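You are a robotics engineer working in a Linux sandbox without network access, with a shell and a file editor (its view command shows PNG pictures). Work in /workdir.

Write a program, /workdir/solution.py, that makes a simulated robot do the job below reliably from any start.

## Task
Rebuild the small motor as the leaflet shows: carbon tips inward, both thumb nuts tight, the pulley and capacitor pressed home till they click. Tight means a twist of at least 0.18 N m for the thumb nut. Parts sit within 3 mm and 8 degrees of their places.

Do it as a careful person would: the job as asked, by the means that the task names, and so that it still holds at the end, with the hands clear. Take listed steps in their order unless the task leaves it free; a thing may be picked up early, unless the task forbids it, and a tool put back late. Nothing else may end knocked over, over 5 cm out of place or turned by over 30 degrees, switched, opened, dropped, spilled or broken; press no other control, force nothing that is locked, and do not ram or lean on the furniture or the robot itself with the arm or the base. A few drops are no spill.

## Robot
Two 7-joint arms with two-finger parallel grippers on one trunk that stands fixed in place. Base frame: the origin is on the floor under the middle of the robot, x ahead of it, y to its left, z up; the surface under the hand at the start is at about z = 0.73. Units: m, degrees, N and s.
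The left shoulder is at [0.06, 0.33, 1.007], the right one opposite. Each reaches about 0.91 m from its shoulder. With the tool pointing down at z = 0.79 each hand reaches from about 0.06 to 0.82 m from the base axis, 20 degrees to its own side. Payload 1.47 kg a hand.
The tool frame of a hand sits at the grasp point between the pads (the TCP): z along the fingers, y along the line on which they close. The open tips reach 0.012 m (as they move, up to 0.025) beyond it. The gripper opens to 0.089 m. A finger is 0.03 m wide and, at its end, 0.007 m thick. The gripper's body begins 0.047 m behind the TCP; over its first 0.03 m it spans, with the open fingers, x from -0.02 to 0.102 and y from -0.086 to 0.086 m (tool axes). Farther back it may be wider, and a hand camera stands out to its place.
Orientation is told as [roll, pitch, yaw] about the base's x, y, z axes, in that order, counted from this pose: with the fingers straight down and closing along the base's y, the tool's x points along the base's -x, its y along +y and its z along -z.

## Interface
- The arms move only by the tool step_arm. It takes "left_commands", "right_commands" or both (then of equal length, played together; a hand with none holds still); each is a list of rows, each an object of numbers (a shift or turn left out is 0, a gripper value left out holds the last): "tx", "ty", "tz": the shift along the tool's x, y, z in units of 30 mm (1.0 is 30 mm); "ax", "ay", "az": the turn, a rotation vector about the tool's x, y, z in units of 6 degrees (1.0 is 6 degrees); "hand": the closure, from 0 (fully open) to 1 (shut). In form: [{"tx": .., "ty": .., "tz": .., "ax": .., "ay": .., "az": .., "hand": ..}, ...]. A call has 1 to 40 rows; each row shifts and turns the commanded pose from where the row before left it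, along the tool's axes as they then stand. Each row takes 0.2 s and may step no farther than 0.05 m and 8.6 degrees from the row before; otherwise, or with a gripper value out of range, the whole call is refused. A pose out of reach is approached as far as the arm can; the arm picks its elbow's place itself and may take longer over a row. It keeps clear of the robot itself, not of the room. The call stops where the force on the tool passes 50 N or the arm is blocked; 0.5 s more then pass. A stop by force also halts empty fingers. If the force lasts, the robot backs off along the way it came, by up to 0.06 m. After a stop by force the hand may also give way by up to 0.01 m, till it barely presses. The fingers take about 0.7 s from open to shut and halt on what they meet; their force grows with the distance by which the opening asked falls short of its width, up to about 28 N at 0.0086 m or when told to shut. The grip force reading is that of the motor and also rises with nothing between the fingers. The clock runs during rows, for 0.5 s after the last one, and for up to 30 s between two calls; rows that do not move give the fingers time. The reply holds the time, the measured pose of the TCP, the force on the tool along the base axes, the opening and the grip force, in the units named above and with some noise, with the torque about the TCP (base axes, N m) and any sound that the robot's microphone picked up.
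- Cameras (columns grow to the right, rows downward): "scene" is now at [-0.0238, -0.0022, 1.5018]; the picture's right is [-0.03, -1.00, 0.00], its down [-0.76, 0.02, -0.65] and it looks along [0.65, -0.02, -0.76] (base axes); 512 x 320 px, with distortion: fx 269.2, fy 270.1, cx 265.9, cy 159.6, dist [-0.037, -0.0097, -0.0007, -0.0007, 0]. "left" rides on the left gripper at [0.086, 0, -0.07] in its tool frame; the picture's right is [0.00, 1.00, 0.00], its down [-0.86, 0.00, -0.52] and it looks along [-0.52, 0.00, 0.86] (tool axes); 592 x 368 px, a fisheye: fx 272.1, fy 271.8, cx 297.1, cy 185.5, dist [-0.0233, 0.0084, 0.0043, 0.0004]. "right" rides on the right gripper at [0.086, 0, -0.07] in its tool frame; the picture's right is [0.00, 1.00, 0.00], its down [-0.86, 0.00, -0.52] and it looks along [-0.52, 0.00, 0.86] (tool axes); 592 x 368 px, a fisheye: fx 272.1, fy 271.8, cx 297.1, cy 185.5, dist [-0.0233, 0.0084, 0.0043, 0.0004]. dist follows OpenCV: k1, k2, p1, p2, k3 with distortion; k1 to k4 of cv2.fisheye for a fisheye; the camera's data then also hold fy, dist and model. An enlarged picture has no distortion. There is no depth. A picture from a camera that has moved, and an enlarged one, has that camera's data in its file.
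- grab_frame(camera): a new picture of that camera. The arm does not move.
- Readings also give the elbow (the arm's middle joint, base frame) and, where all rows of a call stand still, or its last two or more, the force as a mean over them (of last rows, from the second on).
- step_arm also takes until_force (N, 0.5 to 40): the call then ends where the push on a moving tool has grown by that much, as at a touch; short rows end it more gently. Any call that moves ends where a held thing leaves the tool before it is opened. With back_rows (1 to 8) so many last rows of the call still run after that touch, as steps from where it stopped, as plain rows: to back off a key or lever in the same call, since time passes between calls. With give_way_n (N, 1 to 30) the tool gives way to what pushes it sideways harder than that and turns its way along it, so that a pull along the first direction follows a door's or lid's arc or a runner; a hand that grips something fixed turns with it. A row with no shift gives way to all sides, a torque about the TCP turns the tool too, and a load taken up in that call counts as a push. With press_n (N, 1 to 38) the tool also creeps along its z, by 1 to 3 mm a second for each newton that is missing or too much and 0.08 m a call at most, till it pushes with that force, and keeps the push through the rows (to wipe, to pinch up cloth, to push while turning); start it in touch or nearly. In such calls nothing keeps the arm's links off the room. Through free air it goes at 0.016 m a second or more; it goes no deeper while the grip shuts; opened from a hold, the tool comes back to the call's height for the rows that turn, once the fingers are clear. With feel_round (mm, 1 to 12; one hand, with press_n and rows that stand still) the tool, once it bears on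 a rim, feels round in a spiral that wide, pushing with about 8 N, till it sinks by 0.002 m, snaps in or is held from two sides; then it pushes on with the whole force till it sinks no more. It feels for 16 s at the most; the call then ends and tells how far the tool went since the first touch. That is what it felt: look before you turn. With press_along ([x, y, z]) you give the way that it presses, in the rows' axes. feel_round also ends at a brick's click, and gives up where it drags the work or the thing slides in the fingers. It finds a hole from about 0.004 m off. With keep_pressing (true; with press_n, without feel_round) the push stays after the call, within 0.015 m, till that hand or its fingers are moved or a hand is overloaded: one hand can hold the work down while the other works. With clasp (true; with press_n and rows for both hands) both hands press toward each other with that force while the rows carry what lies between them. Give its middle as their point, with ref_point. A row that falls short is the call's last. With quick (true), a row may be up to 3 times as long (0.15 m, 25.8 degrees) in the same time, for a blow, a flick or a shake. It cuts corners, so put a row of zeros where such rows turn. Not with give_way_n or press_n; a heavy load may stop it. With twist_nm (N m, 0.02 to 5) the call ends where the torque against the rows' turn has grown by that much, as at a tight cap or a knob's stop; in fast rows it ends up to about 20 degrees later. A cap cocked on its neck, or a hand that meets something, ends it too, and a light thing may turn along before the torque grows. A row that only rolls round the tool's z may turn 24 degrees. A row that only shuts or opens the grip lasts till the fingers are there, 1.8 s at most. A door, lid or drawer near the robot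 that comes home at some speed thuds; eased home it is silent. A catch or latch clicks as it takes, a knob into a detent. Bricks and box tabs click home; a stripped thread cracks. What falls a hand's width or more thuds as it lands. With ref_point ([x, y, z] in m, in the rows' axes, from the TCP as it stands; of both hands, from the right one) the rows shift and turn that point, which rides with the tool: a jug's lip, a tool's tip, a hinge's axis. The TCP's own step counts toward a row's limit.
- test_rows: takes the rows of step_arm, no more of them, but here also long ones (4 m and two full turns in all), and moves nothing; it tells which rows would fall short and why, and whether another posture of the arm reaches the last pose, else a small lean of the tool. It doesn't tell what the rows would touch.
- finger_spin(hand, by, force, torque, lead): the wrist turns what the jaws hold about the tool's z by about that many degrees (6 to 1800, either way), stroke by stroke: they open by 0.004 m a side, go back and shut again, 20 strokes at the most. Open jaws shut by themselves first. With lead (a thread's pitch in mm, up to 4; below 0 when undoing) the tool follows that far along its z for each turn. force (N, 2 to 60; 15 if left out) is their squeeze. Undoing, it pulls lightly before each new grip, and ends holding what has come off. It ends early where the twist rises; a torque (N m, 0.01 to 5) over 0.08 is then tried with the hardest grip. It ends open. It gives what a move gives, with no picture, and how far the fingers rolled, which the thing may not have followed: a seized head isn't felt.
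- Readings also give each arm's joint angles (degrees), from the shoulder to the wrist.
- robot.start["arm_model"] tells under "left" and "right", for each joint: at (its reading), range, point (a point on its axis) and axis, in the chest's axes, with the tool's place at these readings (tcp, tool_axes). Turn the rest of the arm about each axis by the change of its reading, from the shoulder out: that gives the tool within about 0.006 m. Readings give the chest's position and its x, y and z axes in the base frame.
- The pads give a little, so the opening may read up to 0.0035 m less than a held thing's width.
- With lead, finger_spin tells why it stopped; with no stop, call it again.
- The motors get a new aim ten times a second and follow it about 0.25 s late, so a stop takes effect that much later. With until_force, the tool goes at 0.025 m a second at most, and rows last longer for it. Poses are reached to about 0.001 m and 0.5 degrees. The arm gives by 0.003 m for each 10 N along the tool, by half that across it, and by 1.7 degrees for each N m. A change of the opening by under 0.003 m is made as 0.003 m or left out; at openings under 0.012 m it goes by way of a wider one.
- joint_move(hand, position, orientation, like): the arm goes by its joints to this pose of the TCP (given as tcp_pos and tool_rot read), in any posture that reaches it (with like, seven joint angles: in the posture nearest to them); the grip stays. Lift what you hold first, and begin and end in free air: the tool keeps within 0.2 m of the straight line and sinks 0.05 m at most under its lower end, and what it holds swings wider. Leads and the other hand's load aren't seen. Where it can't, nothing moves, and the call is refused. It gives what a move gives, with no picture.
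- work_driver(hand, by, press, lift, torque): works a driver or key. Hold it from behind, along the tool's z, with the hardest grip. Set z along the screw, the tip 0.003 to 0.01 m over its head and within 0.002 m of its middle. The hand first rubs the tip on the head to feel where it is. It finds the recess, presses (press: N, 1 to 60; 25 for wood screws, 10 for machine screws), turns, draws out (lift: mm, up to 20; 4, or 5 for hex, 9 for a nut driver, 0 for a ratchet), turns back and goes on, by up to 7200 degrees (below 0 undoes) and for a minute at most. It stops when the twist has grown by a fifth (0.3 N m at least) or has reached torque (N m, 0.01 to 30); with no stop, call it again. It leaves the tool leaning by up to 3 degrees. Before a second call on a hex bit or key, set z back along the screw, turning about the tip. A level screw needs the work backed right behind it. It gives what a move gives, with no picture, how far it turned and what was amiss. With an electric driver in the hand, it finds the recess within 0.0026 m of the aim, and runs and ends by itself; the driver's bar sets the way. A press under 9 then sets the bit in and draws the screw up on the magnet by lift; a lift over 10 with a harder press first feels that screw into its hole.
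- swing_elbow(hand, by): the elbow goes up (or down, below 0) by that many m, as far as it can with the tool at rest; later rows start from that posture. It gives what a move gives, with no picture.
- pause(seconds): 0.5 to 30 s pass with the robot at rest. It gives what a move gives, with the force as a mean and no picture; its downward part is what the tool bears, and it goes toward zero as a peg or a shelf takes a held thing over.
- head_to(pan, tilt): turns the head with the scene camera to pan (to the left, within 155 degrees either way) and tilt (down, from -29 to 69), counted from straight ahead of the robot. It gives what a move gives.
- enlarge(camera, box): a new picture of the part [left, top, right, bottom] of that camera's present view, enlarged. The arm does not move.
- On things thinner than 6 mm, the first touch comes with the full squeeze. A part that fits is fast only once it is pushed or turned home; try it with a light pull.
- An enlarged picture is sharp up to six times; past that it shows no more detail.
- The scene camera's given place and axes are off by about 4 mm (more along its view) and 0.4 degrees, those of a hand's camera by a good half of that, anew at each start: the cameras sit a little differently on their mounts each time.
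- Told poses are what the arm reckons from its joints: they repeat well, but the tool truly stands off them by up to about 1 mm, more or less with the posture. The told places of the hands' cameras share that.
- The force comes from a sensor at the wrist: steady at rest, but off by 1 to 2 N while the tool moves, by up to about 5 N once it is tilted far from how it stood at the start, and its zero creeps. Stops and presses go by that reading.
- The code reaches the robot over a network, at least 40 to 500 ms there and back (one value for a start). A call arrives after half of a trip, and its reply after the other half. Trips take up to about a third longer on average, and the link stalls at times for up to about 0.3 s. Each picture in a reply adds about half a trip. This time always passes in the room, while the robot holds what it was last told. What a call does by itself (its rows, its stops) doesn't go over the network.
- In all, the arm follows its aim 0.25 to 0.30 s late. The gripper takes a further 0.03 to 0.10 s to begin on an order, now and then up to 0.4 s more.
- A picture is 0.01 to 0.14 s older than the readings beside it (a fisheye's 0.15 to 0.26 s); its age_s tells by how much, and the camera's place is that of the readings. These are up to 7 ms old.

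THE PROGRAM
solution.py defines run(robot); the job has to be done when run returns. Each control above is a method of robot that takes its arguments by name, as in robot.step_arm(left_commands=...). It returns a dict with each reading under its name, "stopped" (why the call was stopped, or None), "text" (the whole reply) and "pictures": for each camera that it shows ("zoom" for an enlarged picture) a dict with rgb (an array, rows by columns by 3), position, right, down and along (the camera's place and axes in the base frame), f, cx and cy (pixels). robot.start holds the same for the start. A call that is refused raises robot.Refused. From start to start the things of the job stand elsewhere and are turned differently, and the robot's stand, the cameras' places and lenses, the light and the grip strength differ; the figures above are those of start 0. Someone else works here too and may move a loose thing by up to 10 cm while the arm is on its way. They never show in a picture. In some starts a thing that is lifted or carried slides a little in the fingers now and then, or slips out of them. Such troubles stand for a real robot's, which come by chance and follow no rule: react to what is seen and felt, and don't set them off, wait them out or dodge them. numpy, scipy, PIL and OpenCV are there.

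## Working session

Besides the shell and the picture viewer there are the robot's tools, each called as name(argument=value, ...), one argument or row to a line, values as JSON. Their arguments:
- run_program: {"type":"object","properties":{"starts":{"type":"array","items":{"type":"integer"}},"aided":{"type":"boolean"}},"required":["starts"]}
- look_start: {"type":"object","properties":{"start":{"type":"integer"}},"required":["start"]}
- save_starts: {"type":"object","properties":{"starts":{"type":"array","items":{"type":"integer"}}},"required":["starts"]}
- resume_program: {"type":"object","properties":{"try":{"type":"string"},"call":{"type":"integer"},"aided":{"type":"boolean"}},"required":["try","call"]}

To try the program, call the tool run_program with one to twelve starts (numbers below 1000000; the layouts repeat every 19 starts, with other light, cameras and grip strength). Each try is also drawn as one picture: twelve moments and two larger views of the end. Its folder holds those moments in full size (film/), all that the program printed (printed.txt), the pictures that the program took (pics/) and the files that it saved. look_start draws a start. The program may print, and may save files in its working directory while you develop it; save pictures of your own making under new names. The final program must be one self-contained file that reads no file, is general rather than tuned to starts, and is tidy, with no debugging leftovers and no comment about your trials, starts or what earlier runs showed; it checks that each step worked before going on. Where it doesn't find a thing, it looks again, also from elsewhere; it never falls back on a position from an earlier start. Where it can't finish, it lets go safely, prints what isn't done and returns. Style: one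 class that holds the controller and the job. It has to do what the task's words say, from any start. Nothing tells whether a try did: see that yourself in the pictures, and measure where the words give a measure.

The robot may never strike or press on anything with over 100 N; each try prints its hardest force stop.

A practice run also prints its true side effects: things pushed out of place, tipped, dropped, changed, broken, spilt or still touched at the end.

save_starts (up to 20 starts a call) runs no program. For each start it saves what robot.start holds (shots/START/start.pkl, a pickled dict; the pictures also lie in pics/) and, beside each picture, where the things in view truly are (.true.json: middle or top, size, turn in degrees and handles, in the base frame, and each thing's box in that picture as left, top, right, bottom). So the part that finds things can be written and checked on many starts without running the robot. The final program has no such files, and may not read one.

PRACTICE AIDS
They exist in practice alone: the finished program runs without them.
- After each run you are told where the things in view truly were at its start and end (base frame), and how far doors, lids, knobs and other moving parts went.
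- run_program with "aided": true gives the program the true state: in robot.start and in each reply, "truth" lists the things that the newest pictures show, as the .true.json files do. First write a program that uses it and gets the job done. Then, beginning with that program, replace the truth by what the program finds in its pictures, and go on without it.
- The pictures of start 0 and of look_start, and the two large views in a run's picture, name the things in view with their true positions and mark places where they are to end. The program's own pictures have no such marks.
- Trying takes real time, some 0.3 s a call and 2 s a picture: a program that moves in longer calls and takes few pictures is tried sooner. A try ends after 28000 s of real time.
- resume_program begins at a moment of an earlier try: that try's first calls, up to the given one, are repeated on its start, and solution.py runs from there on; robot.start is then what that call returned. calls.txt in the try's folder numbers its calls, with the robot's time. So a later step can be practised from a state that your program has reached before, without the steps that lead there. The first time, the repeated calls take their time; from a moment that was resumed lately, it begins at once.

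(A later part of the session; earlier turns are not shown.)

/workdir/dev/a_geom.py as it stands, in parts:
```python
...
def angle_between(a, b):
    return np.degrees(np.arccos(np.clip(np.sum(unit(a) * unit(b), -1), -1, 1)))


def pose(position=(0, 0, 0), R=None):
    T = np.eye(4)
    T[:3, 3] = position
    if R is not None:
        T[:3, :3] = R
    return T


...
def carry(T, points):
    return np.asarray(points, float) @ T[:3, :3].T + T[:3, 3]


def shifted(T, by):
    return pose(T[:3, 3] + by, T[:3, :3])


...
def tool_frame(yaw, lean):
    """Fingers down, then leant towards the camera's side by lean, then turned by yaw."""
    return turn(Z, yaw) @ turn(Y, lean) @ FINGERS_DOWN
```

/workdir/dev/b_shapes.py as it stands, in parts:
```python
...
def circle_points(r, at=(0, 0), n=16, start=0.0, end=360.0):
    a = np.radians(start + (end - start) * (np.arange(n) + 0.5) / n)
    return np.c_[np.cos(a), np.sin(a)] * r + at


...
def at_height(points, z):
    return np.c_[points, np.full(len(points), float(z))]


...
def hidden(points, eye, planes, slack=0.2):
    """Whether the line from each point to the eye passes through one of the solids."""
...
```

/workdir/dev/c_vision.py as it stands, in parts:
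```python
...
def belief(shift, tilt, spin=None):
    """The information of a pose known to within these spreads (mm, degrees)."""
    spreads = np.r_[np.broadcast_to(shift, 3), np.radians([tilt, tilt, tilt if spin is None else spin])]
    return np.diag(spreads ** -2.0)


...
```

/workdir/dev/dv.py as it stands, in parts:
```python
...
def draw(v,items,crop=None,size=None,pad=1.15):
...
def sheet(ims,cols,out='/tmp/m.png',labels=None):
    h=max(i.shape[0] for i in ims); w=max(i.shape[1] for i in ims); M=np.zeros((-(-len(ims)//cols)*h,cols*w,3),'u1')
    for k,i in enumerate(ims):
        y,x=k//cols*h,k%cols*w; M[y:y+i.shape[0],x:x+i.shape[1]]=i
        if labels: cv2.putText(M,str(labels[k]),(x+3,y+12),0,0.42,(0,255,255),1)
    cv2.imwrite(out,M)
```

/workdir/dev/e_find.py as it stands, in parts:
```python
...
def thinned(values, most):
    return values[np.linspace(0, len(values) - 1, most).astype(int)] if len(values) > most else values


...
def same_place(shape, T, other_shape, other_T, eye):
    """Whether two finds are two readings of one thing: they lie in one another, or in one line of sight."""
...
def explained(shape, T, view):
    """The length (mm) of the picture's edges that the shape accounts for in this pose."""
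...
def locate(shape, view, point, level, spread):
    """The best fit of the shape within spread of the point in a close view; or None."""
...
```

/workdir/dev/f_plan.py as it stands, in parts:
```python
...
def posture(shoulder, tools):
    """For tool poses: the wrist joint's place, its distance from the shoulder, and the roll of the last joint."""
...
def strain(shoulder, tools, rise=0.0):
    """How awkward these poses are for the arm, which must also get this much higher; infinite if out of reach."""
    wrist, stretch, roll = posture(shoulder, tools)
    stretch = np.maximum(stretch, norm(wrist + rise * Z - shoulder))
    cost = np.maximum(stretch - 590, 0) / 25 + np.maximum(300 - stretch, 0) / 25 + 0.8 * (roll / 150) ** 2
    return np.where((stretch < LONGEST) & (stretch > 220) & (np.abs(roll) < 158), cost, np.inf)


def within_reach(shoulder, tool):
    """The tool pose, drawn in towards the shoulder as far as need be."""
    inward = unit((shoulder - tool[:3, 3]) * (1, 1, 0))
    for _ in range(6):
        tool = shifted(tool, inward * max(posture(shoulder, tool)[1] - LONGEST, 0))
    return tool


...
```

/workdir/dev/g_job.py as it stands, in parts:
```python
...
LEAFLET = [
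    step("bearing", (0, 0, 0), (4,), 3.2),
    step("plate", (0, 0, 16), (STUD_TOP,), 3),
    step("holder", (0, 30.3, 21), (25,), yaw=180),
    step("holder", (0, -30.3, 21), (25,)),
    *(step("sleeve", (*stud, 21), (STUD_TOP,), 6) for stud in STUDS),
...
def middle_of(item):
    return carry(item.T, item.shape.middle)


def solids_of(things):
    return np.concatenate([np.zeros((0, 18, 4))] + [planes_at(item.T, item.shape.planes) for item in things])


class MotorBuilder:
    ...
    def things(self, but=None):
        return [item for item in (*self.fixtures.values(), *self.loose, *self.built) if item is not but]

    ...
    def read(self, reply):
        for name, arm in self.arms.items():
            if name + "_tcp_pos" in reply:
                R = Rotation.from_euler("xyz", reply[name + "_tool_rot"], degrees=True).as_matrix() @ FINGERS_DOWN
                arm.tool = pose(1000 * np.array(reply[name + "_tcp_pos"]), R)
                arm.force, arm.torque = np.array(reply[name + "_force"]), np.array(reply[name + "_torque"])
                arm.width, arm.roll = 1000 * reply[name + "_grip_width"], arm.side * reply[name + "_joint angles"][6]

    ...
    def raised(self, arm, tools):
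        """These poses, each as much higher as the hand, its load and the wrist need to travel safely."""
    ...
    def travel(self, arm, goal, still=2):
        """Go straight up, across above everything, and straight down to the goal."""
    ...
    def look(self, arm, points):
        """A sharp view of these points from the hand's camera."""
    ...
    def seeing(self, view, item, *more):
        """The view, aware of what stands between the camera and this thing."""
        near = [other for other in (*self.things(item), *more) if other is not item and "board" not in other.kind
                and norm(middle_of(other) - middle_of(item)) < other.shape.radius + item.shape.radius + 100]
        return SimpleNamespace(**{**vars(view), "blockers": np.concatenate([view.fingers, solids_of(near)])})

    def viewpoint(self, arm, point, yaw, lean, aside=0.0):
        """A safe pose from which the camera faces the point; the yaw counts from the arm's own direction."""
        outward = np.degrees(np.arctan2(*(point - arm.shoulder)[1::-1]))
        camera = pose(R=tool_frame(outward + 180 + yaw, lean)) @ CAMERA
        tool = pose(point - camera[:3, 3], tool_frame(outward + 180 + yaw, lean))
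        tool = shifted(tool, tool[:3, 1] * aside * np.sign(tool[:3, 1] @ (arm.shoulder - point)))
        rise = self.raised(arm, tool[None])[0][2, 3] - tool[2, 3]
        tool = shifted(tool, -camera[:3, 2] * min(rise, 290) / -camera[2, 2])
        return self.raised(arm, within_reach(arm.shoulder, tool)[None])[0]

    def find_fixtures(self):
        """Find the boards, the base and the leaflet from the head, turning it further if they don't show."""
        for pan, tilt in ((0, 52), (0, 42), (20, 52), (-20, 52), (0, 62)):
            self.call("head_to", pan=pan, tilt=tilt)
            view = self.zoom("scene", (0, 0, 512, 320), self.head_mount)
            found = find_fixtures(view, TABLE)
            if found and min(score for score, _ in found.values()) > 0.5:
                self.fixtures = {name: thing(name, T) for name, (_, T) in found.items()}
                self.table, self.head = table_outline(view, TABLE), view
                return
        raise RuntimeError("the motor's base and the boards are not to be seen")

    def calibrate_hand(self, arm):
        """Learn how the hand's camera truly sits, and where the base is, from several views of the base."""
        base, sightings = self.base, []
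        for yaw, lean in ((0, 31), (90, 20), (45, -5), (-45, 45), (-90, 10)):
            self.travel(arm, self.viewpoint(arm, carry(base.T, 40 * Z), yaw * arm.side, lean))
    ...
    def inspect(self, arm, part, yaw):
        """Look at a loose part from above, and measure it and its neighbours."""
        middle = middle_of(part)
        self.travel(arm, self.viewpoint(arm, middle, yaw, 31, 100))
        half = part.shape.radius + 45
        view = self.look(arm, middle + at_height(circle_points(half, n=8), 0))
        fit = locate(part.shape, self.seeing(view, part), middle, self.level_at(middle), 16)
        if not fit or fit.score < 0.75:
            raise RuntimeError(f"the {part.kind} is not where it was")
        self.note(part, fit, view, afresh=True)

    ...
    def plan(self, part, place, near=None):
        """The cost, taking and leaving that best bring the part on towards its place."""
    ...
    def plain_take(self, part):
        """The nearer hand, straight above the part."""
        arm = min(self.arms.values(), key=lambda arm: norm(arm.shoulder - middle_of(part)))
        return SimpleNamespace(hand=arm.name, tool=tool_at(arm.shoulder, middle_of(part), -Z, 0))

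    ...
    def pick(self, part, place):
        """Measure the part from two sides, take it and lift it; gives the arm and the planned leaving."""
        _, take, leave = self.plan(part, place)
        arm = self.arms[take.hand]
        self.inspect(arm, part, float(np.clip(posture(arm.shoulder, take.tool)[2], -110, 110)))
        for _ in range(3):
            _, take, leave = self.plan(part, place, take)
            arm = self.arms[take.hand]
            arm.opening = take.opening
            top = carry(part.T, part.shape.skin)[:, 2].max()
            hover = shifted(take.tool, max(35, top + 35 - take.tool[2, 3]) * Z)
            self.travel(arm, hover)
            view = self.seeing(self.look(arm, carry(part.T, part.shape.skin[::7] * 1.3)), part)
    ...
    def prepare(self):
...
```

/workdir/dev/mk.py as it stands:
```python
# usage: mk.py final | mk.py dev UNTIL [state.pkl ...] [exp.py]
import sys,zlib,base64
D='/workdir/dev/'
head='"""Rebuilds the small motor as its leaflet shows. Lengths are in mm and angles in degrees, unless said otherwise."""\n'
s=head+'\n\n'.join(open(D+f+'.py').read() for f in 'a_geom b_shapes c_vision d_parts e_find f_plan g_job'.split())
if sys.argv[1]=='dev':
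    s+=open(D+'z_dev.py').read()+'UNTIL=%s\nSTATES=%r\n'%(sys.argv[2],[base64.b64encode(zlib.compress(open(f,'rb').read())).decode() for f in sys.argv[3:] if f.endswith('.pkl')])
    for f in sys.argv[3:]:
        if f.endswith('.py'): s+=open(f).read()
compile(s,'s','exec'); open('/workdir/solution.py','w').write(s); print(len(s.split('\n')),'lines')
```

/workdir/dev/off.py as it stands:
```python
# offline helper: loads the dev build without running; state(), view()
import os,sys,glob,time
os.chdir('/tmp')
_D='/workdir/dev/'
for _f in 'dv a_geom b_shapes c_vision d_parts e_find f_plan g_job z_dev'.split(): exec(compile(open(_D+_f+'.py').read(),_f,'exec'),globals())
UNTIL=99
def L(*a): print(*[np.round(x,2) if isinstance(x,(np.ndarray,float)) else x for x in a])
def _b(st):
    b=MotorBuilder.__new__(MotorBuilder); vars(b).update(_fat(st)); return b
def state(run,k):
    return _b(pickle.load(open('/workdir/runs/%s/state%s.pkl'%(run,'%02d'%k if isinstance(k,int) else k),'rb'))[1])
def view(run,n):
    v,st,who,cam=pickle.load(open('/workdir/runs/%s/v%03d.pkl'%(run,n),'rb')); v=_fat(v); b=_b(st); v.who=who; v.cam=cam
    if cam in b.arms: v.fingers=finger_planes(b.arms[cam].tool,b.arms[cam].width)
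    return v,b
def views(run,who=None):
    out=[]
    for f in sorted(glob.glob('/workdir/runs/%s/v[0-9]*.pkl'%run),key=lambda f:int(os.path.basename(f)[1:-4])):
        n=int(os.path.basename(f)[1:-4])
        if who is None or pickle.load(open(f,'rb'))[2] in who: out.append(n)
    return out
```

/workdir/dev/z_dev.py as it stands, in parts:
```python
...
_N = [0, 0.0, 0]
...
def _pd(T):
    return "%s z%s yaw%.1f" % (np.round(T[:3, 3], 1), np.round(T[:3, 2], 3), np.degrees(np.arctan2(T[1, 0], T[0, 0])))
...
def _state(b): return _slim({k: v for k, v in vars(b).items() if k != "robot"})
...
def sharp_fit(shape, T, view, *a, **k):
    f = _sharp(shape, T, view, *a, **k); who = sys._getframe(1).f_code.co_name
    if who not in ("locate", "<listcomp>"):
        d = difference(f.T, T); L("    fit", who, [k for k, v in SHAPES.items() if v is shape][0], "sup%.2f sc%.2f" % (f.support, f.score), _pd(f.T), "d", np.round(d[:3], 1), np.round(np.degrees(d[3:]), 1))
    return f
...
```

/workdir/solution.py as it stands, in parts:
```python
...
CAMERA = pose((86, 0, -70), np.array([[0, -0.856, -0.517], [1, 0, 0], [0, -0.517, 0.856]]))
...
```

```bash
cat > /tmp/a.py <<'E'
exec(open('/workdir/dev/off.py').read())
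ims=[]
for n in (33,36):
    v,b=view('013_start0',n); p=min([p for p in b.loose if p.kind=='bearing'],key=lambda p:-p.T[1,3]); print(v.T[:3,3].round())
    T=pose((518.2,108.3,730)); f=sharp_fit(p.shape,T,b.seeing(v,p),belief(6,12)); print(f.score,explained(p.shape,f.T,v))
    g=locate(p.shape,b.seeing(v,p),middle_of(p),730,16); print(_pd(g.T),g.score,g.support,explained(p.shape,g.T,v))
    ims+=[draw(v,[]),draw(v,[(p.shape,f.T),(p.shape,g.T,(0,255,0))],0,592)]
sheet(ims,2)
E
OMP_NUM_THREADS=1 python /tmp/a.py
```

```text
[ 418.  128. 1026.]
    fit <module> bearing sup0.85 sc1.24 [518.4 108.2 726.2] z[-0.014  0.003  1.   ] yaw0.6 d [ 0.2 -0.1 -3.8] [-0.2 -0.8  0.6]
1.2365097977510184 350.3412282898909
[523.6 107.9 719. ] z[-0.318 -0.027  0.948] yaw-0.1 1.3093965027970058 0.8021978139877319 342.69293386947777
[483. 104. 902.]
    fit <module> bearing sup0.98 sc1.43 [519.9 108.3 725.5] z[-0.069 -0.003  0.998] yaw-0.0 d [ 1.7  0.  -4.5] [ 0.2 -3.9  0. ]
1.4326402038362203 328.13650255320766
[521.5 108.6 725.7] z[-0.263 -0.037  0.964] yaw0.2 1.4255028596141912 0.9691208600997925 334.05776274965655
```

View /tmp/m.png

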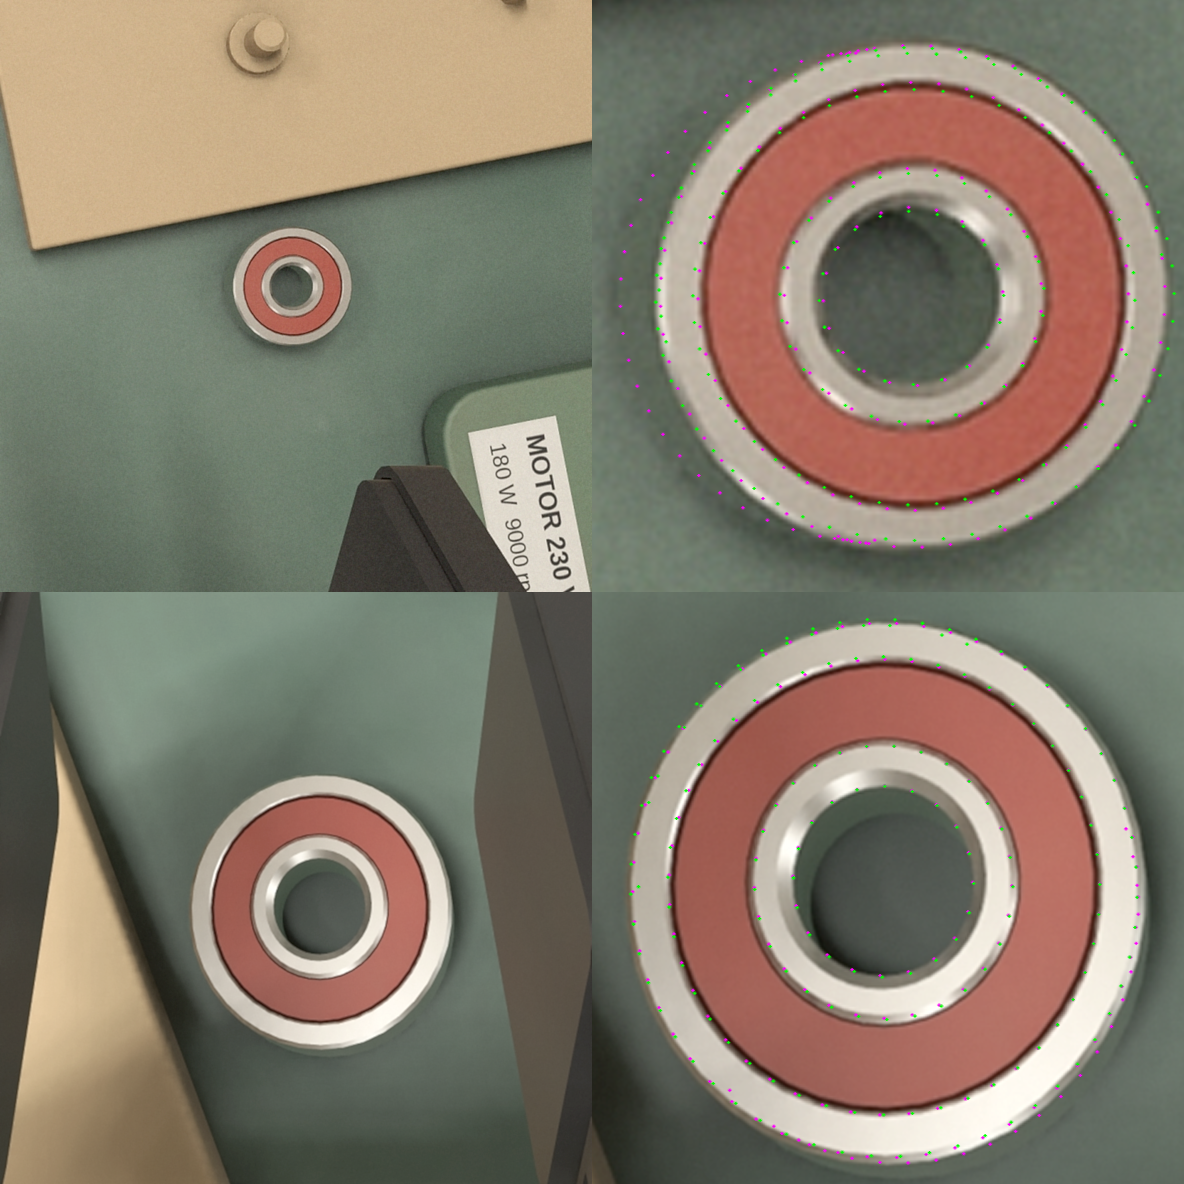

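```bash
cd /workdir/dev; python - <<'E'
s=open('g_job.py').read()
a=s.index('    def viewpoint'); b=s.index('    def find_fixtures')
s=s[:a]+'''    def viewpoint(self, arm, point, yaw, lean, aside=0.0):
        """A safe pose from which the camera faces the point, or looks past it; the yaw counts from the arm's direction."""
        R = tool_frame(np.degrees(np.arctan2(*(point - arm.shoulder)[1::-1])) + 180 + yaw, lean)
        camera = pose(R=R) @ CAMERA
        tool = pose(point - camera[:3, 3] + aside * R[:, 1], R)
        rise = self.raised(arm, tool[None])[0][2, 3] - tool[2, 3]
        tool = shifted(tool, camera[:3, 2] * min(rise, 290) / camera[2, 2])
        return self.raised(arm, within_reach(arm.shoulder, tool)[None])[0]

    def slanting_viewpoint(self, arm, part, yaw):
        """A pose near this yaw from which the part shows well, and on the slant."""
        middle, points = middle_of(part), carry(part.T, thinned(part.shape.skin, 60))
        others = solids_of([item for item in self.things(part) if not same_place(part.shape, part.T, item.shape, item.T, Z)])

        def drawbacks(choice):
            tool = self.viewpoint(arm, middle, choice[0], 31, choice[1])
            eye = carry(tool, CAMERA[:3, 3])
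            crossing = max(0, -arm.side * tool[1, 3] - 150) / 50
            return (6 * hidden(points, eye, others, 1.0).mean() + abs(angle_between(eye - middle, Z) - 36) / 12 + crossing
                    + abs(choice[0] - yaw) / 120 + min(strain(arm.shoulder, shifted(tool, (arm.shoulder - middle) / 500)), 20) / 2)

        yaws = np.clip(yaw + np.array([0, -50, 50]), -110, 110)
        turned, aside = min(itertools.product(yaws, (-210, 210)), key=drawbacks)
        return self.viewpoint(arm, middle, turned, 31, aside)

'''+s[b:]
s=s.replace("self.travel(arm, self.viewpoint(arm, middle, yaw, 31, 100))","self.travel(arm, self.slanting_viewpoint(arm, part, yaw))")
s=s.replace("float(np.clip(posture(arm.shoulder, take.tool)[2], -110, 110))","posture(arm.shoulder, take.tool)[2]")
open('g_job.py','w').write(s)
E
cat > /tmp/e1.py <<'E'
def experiment(b):
    b.prepare()
    pickle.dump((_N[0], _state(b)), open("state00.pkl", "wb"))
    jobs=[]
    for part in b.loose:
        place=[p for p in LEAFLET if p.kind==part.kind][-1]
        jobs.append((part,place,b.plan(part,place)[1]))
    jobs.sort(key=lambda j:(j[2].hand,j[0].T[0,3]))
    for part,place,take in jobs:
        try:
            arm=b.arms[take.hand]; L("PART",part.kind,b.loose.index(part) if 0 else [i for i,p in enumerate(b.loose) if p is part][0])
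            b.inspect(arm,part,posture(arm.shoulder,take.tool)[2])
            try:
                t2=b.plan(part,place,take)[1]
                if t2.hand==take.hand: take=t2
            except _RuntimeError: pass
            arm.opening=getattr(take,'opening',50)
            top = carry(part.T, part.shape.skin)[:, 2].max()
            b.travel(arm, shifted(take.tool, max(40, top + 45 - take.tool[2, 3]) * Z))
            b.look(arm, middle_of(part) + at_height(circle_points(part.shape.radius+12, n=8), 0))
        except _RuntimeError as e: pass
E
python mk.py dev 0 /tmp/e1.py; cat > /tmp/a.py <<'E'
exec(open('/workdir/dev/off.py').read())
b=state('011_start0',0)
for p in b.loose[:19:3]:
    t0=time.time(); arm=b.arms[b.plain_take(p).hand]; T=b.slanting_viewpoint(arm,p,0); print(p.kind,middle_of(p).round(),T[:3,3].round(),angle_between(carry(T,CAMERA[:3,3])-middle_of(p),Z).round(),round(time.time()-t0,1))
E
OMP_NUM_THREADS=1 python /tmp/a.py
```

```text
1698 lines
sleeve [ 561. -147.  754.] [ 598. -357.  921.] 38.0 0.2
plate [546. 324. 744.] [506. 115. 921.] 37.0 0.2
fan [ 667. -346.  744.] [ 635. -135.  921.] 37.0 0.2
sleeve [653. 415. 736.] [646. 202. 921.] 36.0 0.2
stator [729. 294. 753.] [704. 506. 921.] 38.0 0.2
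rotor [ 738. -290.  800.] [689. -82. 921.] 43.0 0.2
holder [453. 244. 747.] [552.  56. 921.] 37.0 0.2
```

run_program(
  starts=[19,20,21,22,26,28,30,37],
  aided=true,
)

```text
start 19: the program ran to its end; ended at 359 s after 112 calls; force stops 0; side effects: none; picture: runs/014_start19/film.png
truly, at the start (base frame, m): ball bearing middle [0.518, 0.108, 0.734], turned -177.0 degrees; ball bearing middle [0.519, -0.193, 0.745], turned -19.0 degrees; brush plate middle [0.54, 0.32, 0.751], turned -90.0 degrees; brush holder middle [0.453, 0.243, 0.747], turned -115.0 degrees; brush holder middle [0.617, 0.294, 0.747], turned -164.0 degrees; spacer sleeve middle [0.653, 0.414, 0.736], turned 0.0 degrees; spacer sleeve middle [0.469, 0.279, 0.754], turned 172.0 degrees; spacer sleeve middle [0.475, -0.157, 0.754], turned -131.0 degrees; spacer sleeve middle [0.561, -0.147, 0.754], turned -105.0 degrees; small stator middle [0.721, 0.29, 0.762], turned -169.0 degrees; wound rotor middle [0.739, -0.289, 0.8], turned -25.0 degrees; cooling fan middle [0.664, -0.344, 0.748], turned -91.0 degrees; bearing bracket middle [0.563, -0.304, 0.753], turned 91.0 degrees; washer middle [0.529, -0.241, 0.748], turned -91.0 degrees; washer middle [0.528, -0.291, 0.748], turned -91.0 degrees; thumb nut middle [0.469, -0.231, 0.747], turned 105.0 degrees
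truly, at the end (base frame, m): ball bearing middle [0.518, 0.108, 0.734], turned -177.0 degrees; ball bearing middle [0.519, -0.193, 0.745], turned -19.0 degrees; brush plate middle [0.54, 0.32, 0.751], turned -90.0 degrees; brush holder middle [0.453, 0.243, 0.747], turned -115.0 degrees; brush holder middle [0.617, 0.294, 0.747], turned -164.0 degrees; spacer sleeve middle [0.653, 0.414, 0.736], turned 0.0 degrees; spacer sleeve middle [0.469, 0.279, 0.754], turned 172.0 degrees; spacer sleeve middle [0.475, -0.157, 0.754], turned -131.0 degrees; spacer sleeve middle [0.561, -0.147, 0.754], turned -105.0 degrees; small stator middle [0.721, 0.29, 0.762], turned -169.0 degrees; wound rotor middle [0.739, -0.289, 0.8], turned -25.0 degrees; cooling fan middle [0.664, -0.344, 0.748], turned -91.0 degrees; bearing bracket middle [0.563, -0.304, 0.753], turned 91.0 degrees; washer middle [0.529, -0.241, 0.748], turned -91.0 degrees; washer middle [0.528, -0.291, 0.748], turned -91.0 degrees; thumb nut middle [0.469, -0.231, 0.747], turned 105.0 degrees
[90] no way shows to take the washer
built 0 t 358.5 calls 112 cpu 149

start 20: the program ran to its end; ended at 322 s after 109 calls; force stops 0; side effects: none; picture: runs/014_start20/film.png
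truly, at the start (base frame, m): ball bearing middle [0.649, 0.08, 0.743], turned -96.0 degrees; ball bearing middle [0.518, -0.387, 0.743], turned 140.0 degrees; brush plate middle [0.59, 0.27, 0.751], turned -90.0 degrees; brush holder middle [0.515, 0.263, 0.747], turned -117.0 degrees; brush holder middle [0.56, 0.157, 0.747], turned 176.0 degrees; spacer sleeve middle [0.488, 0.19, 0.745], turned 33.0 degrees; spacer sleeve middle [0.692, 0.065, 0.745], turned 28.0 degrees; spacer sleeve middle [0.679, -0.209, 0.754], turned -170.0 degrees; spacer sleeve middle [0.532, -0.19, 0.754], turned 80.0 degrees; small stator middle [0.753, 0.333, 0.762], turned 150.0 degrees; wound rotor middle [0.722, -0.474, 0.8], turned 94.0 degrees; cooling fan middle [0.73, -0.385, 0.748], turned -90.0 degrees; bearing bracket middle [0.629, -0.302, 0.755], turned 154.0 degrees; washer middle [0.593, -0.335, 0.748], turned -90.0 degrees; thumb nut middle [0.517, -0.232, 0.747], turned 0.0 degrees; thumb nut middle [0.547, -0.335, 0.747], turned -90.0 degrees
truly, at the end (base frame, m): ball bearing middle [0.649, 0.08, 0.743], turned -96.0 degrees; ball bearing middle [0.518, -0.387, 0.743], turned 140.0 degrees; brush plate middle [0.59, 0.27, 0.751], turned -90.0 degrees; brush holder middle [0.544, 0.224, 0.747], turned -116.0 degrees; brush holder middle [0.56, 0.157, 0.747], turned 176.0 degrees; spacer sleeve middle [0.488, 0.19, 0.745], turned 33.0 degrees; spacer sleeve middle [0.692, 0.065, 0.745], turned 28.0 degrees; spacer sleeve middle [0.679, -0.209, 0.754], turned -170.0 degrees; spacer sleeve middle [0.532, -0.19, 0.754], turned 80.0 degrees; small stator middle [0.753, 0.333, 0.762], turned 150.0 degrees; wound rotor middle [0.722, -0.474, 0.8], turned 94.0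 degrees; cooling fan middle [0.73, -0.385, 0.748], turned -90.0 degrees; bearing bracket middle [0.629, -0.302, 0.755], turned 154.0 degrees; washer middle [0.593, -0.335, 0.748], turned -90.0 degrees; thumb nut middle [0.517, -0.232, 0.747], turned 0.0 degrees; thumb nut middle [0.547, -0.335, 0.747], turned -90.0 degrees
[65] the washer is not where it was
[87] no way shows to take the washer
built 0 t 322.2 calls 109 cpu 137

start 21: the program ran to its end; ended at 341 s after 107 calls; force stops 0; side effects: none; picture: runs/014_start21/film.png
truly, at the start (base frame, m): ball bearing middle [0.514, 0.328, 0.743], turned -154.0 degrees; ball bearing middle [0.557, -0.02, 0.743], turned 66.0 degrees; brush plate middle [0.484, 0.442, 0.751], turned -83.0 degrees; brush holder middle [0.393, 0.445, 0.746], turned 97.0 degrees; brush holder middle [0.467, 0.355, 0.747], turned -176.0 degrees; spacer sleeve middle [0.522, 0.28, 0.754], turned 165.0 degrees; spacer sleeve middle [0.419, 0.368, 0.754], turned 67.0 degrees; spacer sleeve middle [0.427, -0.04, 0.754], turned -55.0 degrees; spacer sleeve middle [0.493, -0.256, 0.754], turned 62.0 degrees; small stator middle [0.619, 0.542, 0.758], turned 33.0 degrees; wound rotor middle [0.668, -0.28, 0.8], turned 14.0 degrees; cooling fan middle [0.632, -0.199, 0.748], turned -89.0 degrees; bearing bracket middle [0.551, -0.166, 0.753], turned -89.0 degrees; washer middle [0.493, -0.102, 0.748], turned -89.0 degrees; washer middle [0.494, -0.152, 0.748], turned -89.0 degrees; thumb nut middle [0.447, -0.102, 0.747], turned -89.0 degrees
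truly, at the end (base frame, m): ball bearing middle [0.514, 0.328, 0.743], turned -154.0 degrees; ball bearing middle [0.557, -0.02, 0.743], turned 66.0 degrees; brush plate middle [0.484, 0.442, 0.751], turned -83.0 degrees; brush holder middle [0.393, 0.445, 0.746], turned 97.0 degrees; brush holder middle [0.467, 0.355, 0.747], turned -176.0 degrees; spacer sleeve middle [0.522, 0.28, 0.754], turned 165.0 degrees; spacer sleeve middle [0.419, 0.368, 0.754], turned 67.0 degrees; spacer sleeve middle [0.427, -0.04, 0.754], turned -55.0 degrees; spacer sleeve middle [0.493, -0.256, 0.754], turned 62.0 degrees; small stator middle [0.619, 0.542, 0.758], turned 33.0 degrees; wound rotor middle [0.668, -0.28, 0.8], turned 14.0 degrees; cooling fan middle [0.632, -0.199, 0.748], turned -89.0 degrees; bearing bracket middle [0.551, -0.166, 0.753], turned -89.0 degrees; washer middle [0.493, -0.102, 0.748], turned -89.0 degrees; washer middle [0.494, -0.152, 0.748], turned -89.0 degrees; thumb nut middle [0.447, -0.102, 0.747], turned -89.0 degrees
built 0 t 340.9 calls 107 cpu 143

start 22: the program ran to its end; ended at 308 s after 105 calls; force stops 0; side effects: none; picture: runs/014_start22/film.png
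truly, at the start (base frame, m): ball bearing middle [0.515, 0.069, 0.739], turned -121.0 degrees; ball bearing middle [0.676, -0.244, 0.743], turned -153.0 degrees; brush plate middle [0.59, 0.27, 0.751], turned -90.0 degrees; brush holder middle [0.651, 0.185, 0.747], turned -89.0 degrees; brush holder middle [0.487, 0.216, 0.736], turned -25.0 degrees; spacer sleeve middle [0.519, 0.186, 0.754], turned -3.0 degrees; spacer sleeve middle [0.656, 0.066, 0.745], turned -80.0 degrees; spacer sleeve middle [0.637, -0.298, 0.754], turned 88.0 degrees; spacer sleeve middle [0.512, -0.456, 0.736], turned 1.0 degrees; small stator middle [0.786, 0.325, 0.758], turned 120.0 degrees; wound rotor middle [0.781, -0.452, 0.8], turned -53.0 degrees; cooling fan middle [0.73, -0.385, 0.748], turned -90.0 degrees; bearing bracket middle [0.65, -0.397, 0.751], turned 110.0 degrees; washer middle [0.593, -0.285, 0.748], turned -90.0 degrees; washer middle [0.593, -0.335, 0.748], turned -90.0 degrees; thumb nut middle [0.527, -0.295, 0.747], turned -173.0 degrees
truly, at the end (base frame, m): ball bearing middle [0.515, 0.069, 0.739], turned -121.0 degrees; ball bearing middle [0.673, -0.302, 0.743], turned -151.0 degrees; brush plate middle [0.59, 0.27, 0.751], turned -90.0 degrees; brush holder middle [0.651, 0.185, 0.747], turned -89.0 degrees; brush holder middle [0.487, 0.216, 0.736], turned -25.0 degrees; spacer sleeve middle [0.519, 0.186, 0.754], turned -3.0 degrees; spacer sleeve middle [0.656, 0.066, 0.745], turned -80.0 degrees; spacer sleeve middle [0.637, -0.298, 0.754], turned 88.0 degrees; spacer sleeve middle [0.512, -0.456, 0.736], turned 1.0 degrees; small stator middle [0.786, 0.325, 0.758], turned 120.0 degrees; wound rotor middle [0.781, -0.452, 0.8], turned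 -53.0 degrees; cooling fan middle [0.73, -0.385, 0.748], turned -90.0 degrees; bearing bracket middle [0.65, -0.397, 0.751], turned 110.0 degrees; washer middle [0.593, -0.285, 0.748], turned -90.0 degrees; washer middle [0.593, -0.335, 0.748], turned -90.0 degrees; thumb nut middle [0.527, -0.295, 0.747], turned -173.0 degrees
[32] no way shows to take the holder
[56] the sleeve is not where it was
[79] no way shows to take the washer
built 0 t 308.2 calls 105 cpu 109

start 26: the program ran to its end; ended at 347 s after 110 calls; force stops 0; side effects: none; picture: runs/014_start26/film.png
truly, at the start (base frame, m): ball bearing middle [0.631, 0.246, 0.743], turned 155.0 degrees; ball bearing middle [0.599, -0.054, 0.743], turned -176.0 degrees; brush plate middle [0.59, 0.42, 0.751], turned -90.0 degrees; brush holder middle [0.515, 0.221, 0.744], turned -157.0 degrees; brush holder middle [0.588, 0.323, 0.747], turned -66.0 degrees; spacer sleeve middle [0.68, 0.212, 0.745], turned -177.0 degrees; spacer sleeve middle [0.494, 0.323, 0.745], turned 131.0 degrees; spacer sleeve middle [0.677, -0.111, 0.754], turned -40.0 degrees; spacer sleeve middle [0.673, -0.037, 0.754], turned 176.0 degrees; small stator middle [0.777, 0.419, 0.762], turned -123.0 degrees; wound rotor middle [0.864, -0.117, 0.749], turned -89.0 degrees; cooling fan middle [0.728, -0.235, 0.748], turned -92.0 degrees; bearing bracket middle [0.649, -0.197, 0.753], turned -92.0 degrees; washer middle [0.595, -0.13, 0.748], turned -92.0 degrees; washer middle [0.593, -0.179, 0.748], turned -92.0 degrees; thumb nut middle [0.52, -0.144, 0.747], turned 31.0 degrees
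truly, at the end (base frame, m): ball bearing middle [0.631, 0.246, 0.743], turned 155.0 degrees; ball bearing middle [0.599, -0.054, 0.743], turned -176.0 degrees; brush plate middle [0.59, 0.42, 0.751], turned -90.0 degrees; brush holder middle [0.515, 0.221, 0.744], turned -157.0 degrees; brush holder middle [0.588, 0.323, 0.747], turned -66.0 degrees; spacer sleeve middle [0.68, 0.212, 0.745], turned -177.0 degrees; spacer sleeve middle [0.494, 0.323, 0.745], turned 131.0 degrees; spacer sleeve middle [0.677, -0.111, 0.754], turned -40.0 degrees; spacer sleeve middle [0.673, -0.037, 0.754], turned 176.0 degrees; small stator middle [0.777, 0.419, 0.762], turned -123.0 degrees; wound rotor middle [0.864, -0.117, 0.749], turned -89.0 degrees; cooling fan middle [0.728, -0.235, 0.748], turned -92.0 degrees; bearing bracket middle [0.649, -0.197, 0.753], turned -92.0 degrees; washer middle [0.595, -0.13, 0.748], turned -92.0 degrees; washer middle [0.593, -0.179, 0.748], turned -92.0 degrees; thumb nut middle [0.52, -0.144, 0.747], turned 31.0 degrees
[77] no way shows to take the nut
[109] no way shows to take the rotor
[110] the right hand does not get where it should
built 0 t 347.2 calls 110 cpu 136

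start 28: the program ran to its end; ended at 334 s after 104 calls; force stops 0; side effects: none; picture: runs/014_start28/film.png
truly, at the start (base frame, m): ball bearing middle [0.489, 0.305, 0.739], turned 62.0 degrees; ball bearing middle [0.641, -0.288, 0.743], turned 60.0 degrees; brush plate middle [0.586, 0.293, 0.751], turned -88.0 degrees; brush holder middle [0.508, 0.108, 0.747], turned -166.0 degrees; brush holder middle [0.702, 0.11, 0.747], turned -91.0 degrees; spacer sleeve middle [0.657, 0.175, 0.754], turned 89.0 degrees; spacer sleeve middle [0.516, 0.205, 0.754], turned 6.0 degrees; spacer sleeve middle [0.553, -0.223, 0.754], turned 100.0 degrees; spacer sleeve middle [0.488, -0.245, 0.736], turned 79.0 degrees; small stator middle [0.738, 0.345, 0.762], turned 40.0 degrees; wound rotor middle [0.786, -0.425, 0.8], turned -64.0 degrees; cooling fan middle [0.719, -0.419, 0.748], turned -96.0 degrees; bearing bracket middle [0.643, -0.376, 0.753], turned -96.0 degrees; washer middle [0.593, -0.305, 0.748], turned -96.0 degrees; washer middle [0.588, -0.355, 0.748], turned -96.0 degrees; thumb nut middle [0.547, -0.301, 0.747], turned -96.0 degrees
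truly, at the end (base frame, m): ball bearing middle [0.489, 0.305, 0.739], turned 62.0 degrees; ball bearing middle [0.641, -0.288, 0.743], turned 60.0 degrees; brush plate middle [0.586, 0.293, 0.751], turned -88.0 degrees; brush holder middle [0.508, 0.108, 0.747], turned -166.0 degrees; brush holder middle [0.702, 0.11, 0.747], turned -91.0 degrees; spacer sleeve middle [0.657, 0.175, 0.754], turned 89.0 degrees; spacer sleeve middle [0.516, 0.205, 0.754], turned 6.0 degrees; spacer sleeve middle [0.553, -0.223, 0.754], turned 100.0 degrees; spacer sleeve middle [0.488, -0.245, 0.736], turned 79.0 degrees; small stator middle [0.738, 0.345, 0.762], turned 40.0 degrees; wound rotor middle [0.786, -0.425, 0.8], turned -64.0 degrees; cooling fan middle [0.719, -0.419, 0.748], turned -96.0 degrees; bearing bracket middle [0.643, -0.376, 0.753], turned -96.0 degrees; washer middle [0.593, -0.305, 0.748], turned -96.0 degrees; washer middle [0.588, -0.355, 0.748], turned -96.0 degrees; thumb nut middle [0.547, -0.301, 0.747], turned -96.0 degrees
built 0 t 333.7 calls 104 cpu 111

start 30: the program ran to its end; ended at 342 s after 109 calls; force stops 0; side effects: none; picture: runs/014_start30/film.png
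truly, at the start (base frame, m): ball bearing middle [0.399, 0.301, 0.741], turned -146.0 degrees; ball bearing middle [0.47, -0.17, 0.746], turned -90.0 degrees; brush plate middle [0.49, 0.32, 0.751], turned -90.0 degrees; brush holder middle [0.491, 0.174, 0.747], turned -114.0 degrees; brush holder middle [0.461, 0.108, 0.738], turned 128.0 degrees; spacer sleeve middle [0.446, 0.241, 0.754], turned -150.0 degrees; spacer sleeve middle [0.376, 0.239, 0.745], turned -134.0 degrees; spacer sleeve middle [0.499, -0.346, 0.754], turned 99.0 degrees; spacer sleeve middle [0.484, -0.112, 0.745], turned -106.0 degrees; small stator middle [0.626, 0.285, 0.762], turned -60.0 degrees; wound rotor middle [0.704, -0.19, 0.8], turned 14.0 degrees; cooling fan middle [0.63, -0.335, 0.748], turned -90.0 degrees; bearing bracket middle [0.514, -0.26, 0.755], turned -90.0 degrees; washer middle [0.492, -0.235, 0.748], turned -92.0 degrees; washer middle [0.493, -0.285, 0.748], turned -90.0 degrees; thumb nut middle [0.516, -0.157, 0.747], turned -16.0 degrees
truly, at the end (base frame, m): ball bearing middle [0.399, 0.301, 0.741], turned -146.0 degrees; ball bearing middle [0.47, -0.17, 0.746], turned -90.0 degrees; brush plate middle [0.49, 0.32, 0.751], turned -90.0 degrees; brush holder middle [0.491, 0.174, 0.747], turned -114.0 degrees; brush holder middle [0.461, 0.108, 0.738], turned 128.0 degrees; spacer sleeve middle [0.446, 0.241, 0.754], turned -150.0 degrees; spacer sleeve middle [0.376, 0.239, 0.745], turned -134.0 degrees; spacer sleeve middle [0.499, -0.346, 0.754], turned 99.0 degrees; spacer sleeve middle [0.484, -0.112, 0.745], turned -106.0 degrees; small stator middle [0.626, 0.285, 0.762], turned -60.0 degrees; wound rotor middle [0.704, -0.19, 0.8], turned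 14.0 degrees; cooling fan middle [0.63, -0.335, 0.748], turned -90.0 degrees; bearing bracket middle [0.514, -0.26, 0.755], turned -90.0 degrees; washer middle [0.492, -0.235, 0.748], turned -92.0 degrees; washer middle [0.493, -0.285, 0.748], turned -90.0 degrees; thumb nut middle [0.516, -0.157, 0.747], turned -16.0 degrees
[77] the washer is not where it was
[87] no way shows to take the washer
built 0 t 341.9 calls 109 cpu 152

start 37: the program ran to its end; ended at 342 s after 107 calls; force stops 0; side effects: none; picture: runs/014_start37/film.png
truly, at the start (base frame, m): ball bearing middle [0.726, 0.388, 0.743], turned -13.0 degrees; ball bearing middle [0.582, -0.043, 0.743], turned 148.0 degrees; brush plate middle [0.64, 0.47, 0.751], turned -90.0 degrees; brush holder middle [0.63, 0.254, 0.738], turned -154.0 degrees; brush holder middle [0.749, 0.491, 0.747], turned 28.0 degrees; spacer sleeve middle [0.676, 0.263, 0.745], turned 69.0 degrees; spacer sleeve middle [0.582, 0.358, 0.754], turned -46.0 degrees; spacer sleeve middle [0.676, -0.036, 0.754], turned -81.0 degrees; spacer sleeve middle [0.673, 0.026, 0.736], turned -173.0 degrees; small stator middle [0.848, 0.504, 0.759], turned -171.0 degrees; wound rotor middle [0.761, -0.025, 0.809], turned 76.0 degrees; cooling fan middle [0.795, -0.184, 0.748], turned -81.0 degrees; bearing bracket middle [0.695, -0.141, 0.751], turned -102.0 degrees; washer middle [0.644, -0.107, 0.748], turned -81.0 degrees; washer middle [0.652, -0.156, 0.748], turned -81.0 degrees; thumb nut middle [0.599, -0.114, 0.747], turned -81.0 degrees
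truly, at the end (base frame, m): ball bearing middle [0.726, 0.388, 0.743], turned -13.0 degrees; ball bearing middle [0.582, -0.043, 0.743], turned 148.0 degrees; brush plate middle [0.64, 0.47, 0.751], turned -90.0 degrees; brush holder middle [0.63, 0.254, 0.738], turned -154.0 degrees; brush holder middle [0.749, 0.491, 0.747], turned 28.0 degrees; spacer sleeve middle [0.676, 0.263, 0.745], turned 69.0 degrees; spacer sleeve middle [0.582, 0.358, 0.754], turned -46.0 degrees; spacer sleeve middle [0.676, -0.036, 0.754], turned -81.0 degrees; spacer sleeve middle [0.673, 0.026, 0.736], turned -173.0 degrees; small stator middle [0.848, 0.504, 0.759], turned -171.0 degrees; wound rotor middle [0.761, -0.025, 0.809], turned 76.0 degrees; cooling fan middle [0.795, -0.184, 0.748], turned -81.0 degrees; bearing bracket middle [0.695, -0.141, 0.751], turned -102.0 degrees; washer middle [0.644, -0.107, 0.748], turned -81.0 degrees; washer middle [0.652, -0.156, 0.748], turned -81.0 degrees; thumb nut middle [0.599, -0.114, 0.747], turned -81.0 degrees
[80] no way shows to take the capacitor
[89] no way shows to take the nut
built 0 t 341.4 calls 107 cpu 106
```

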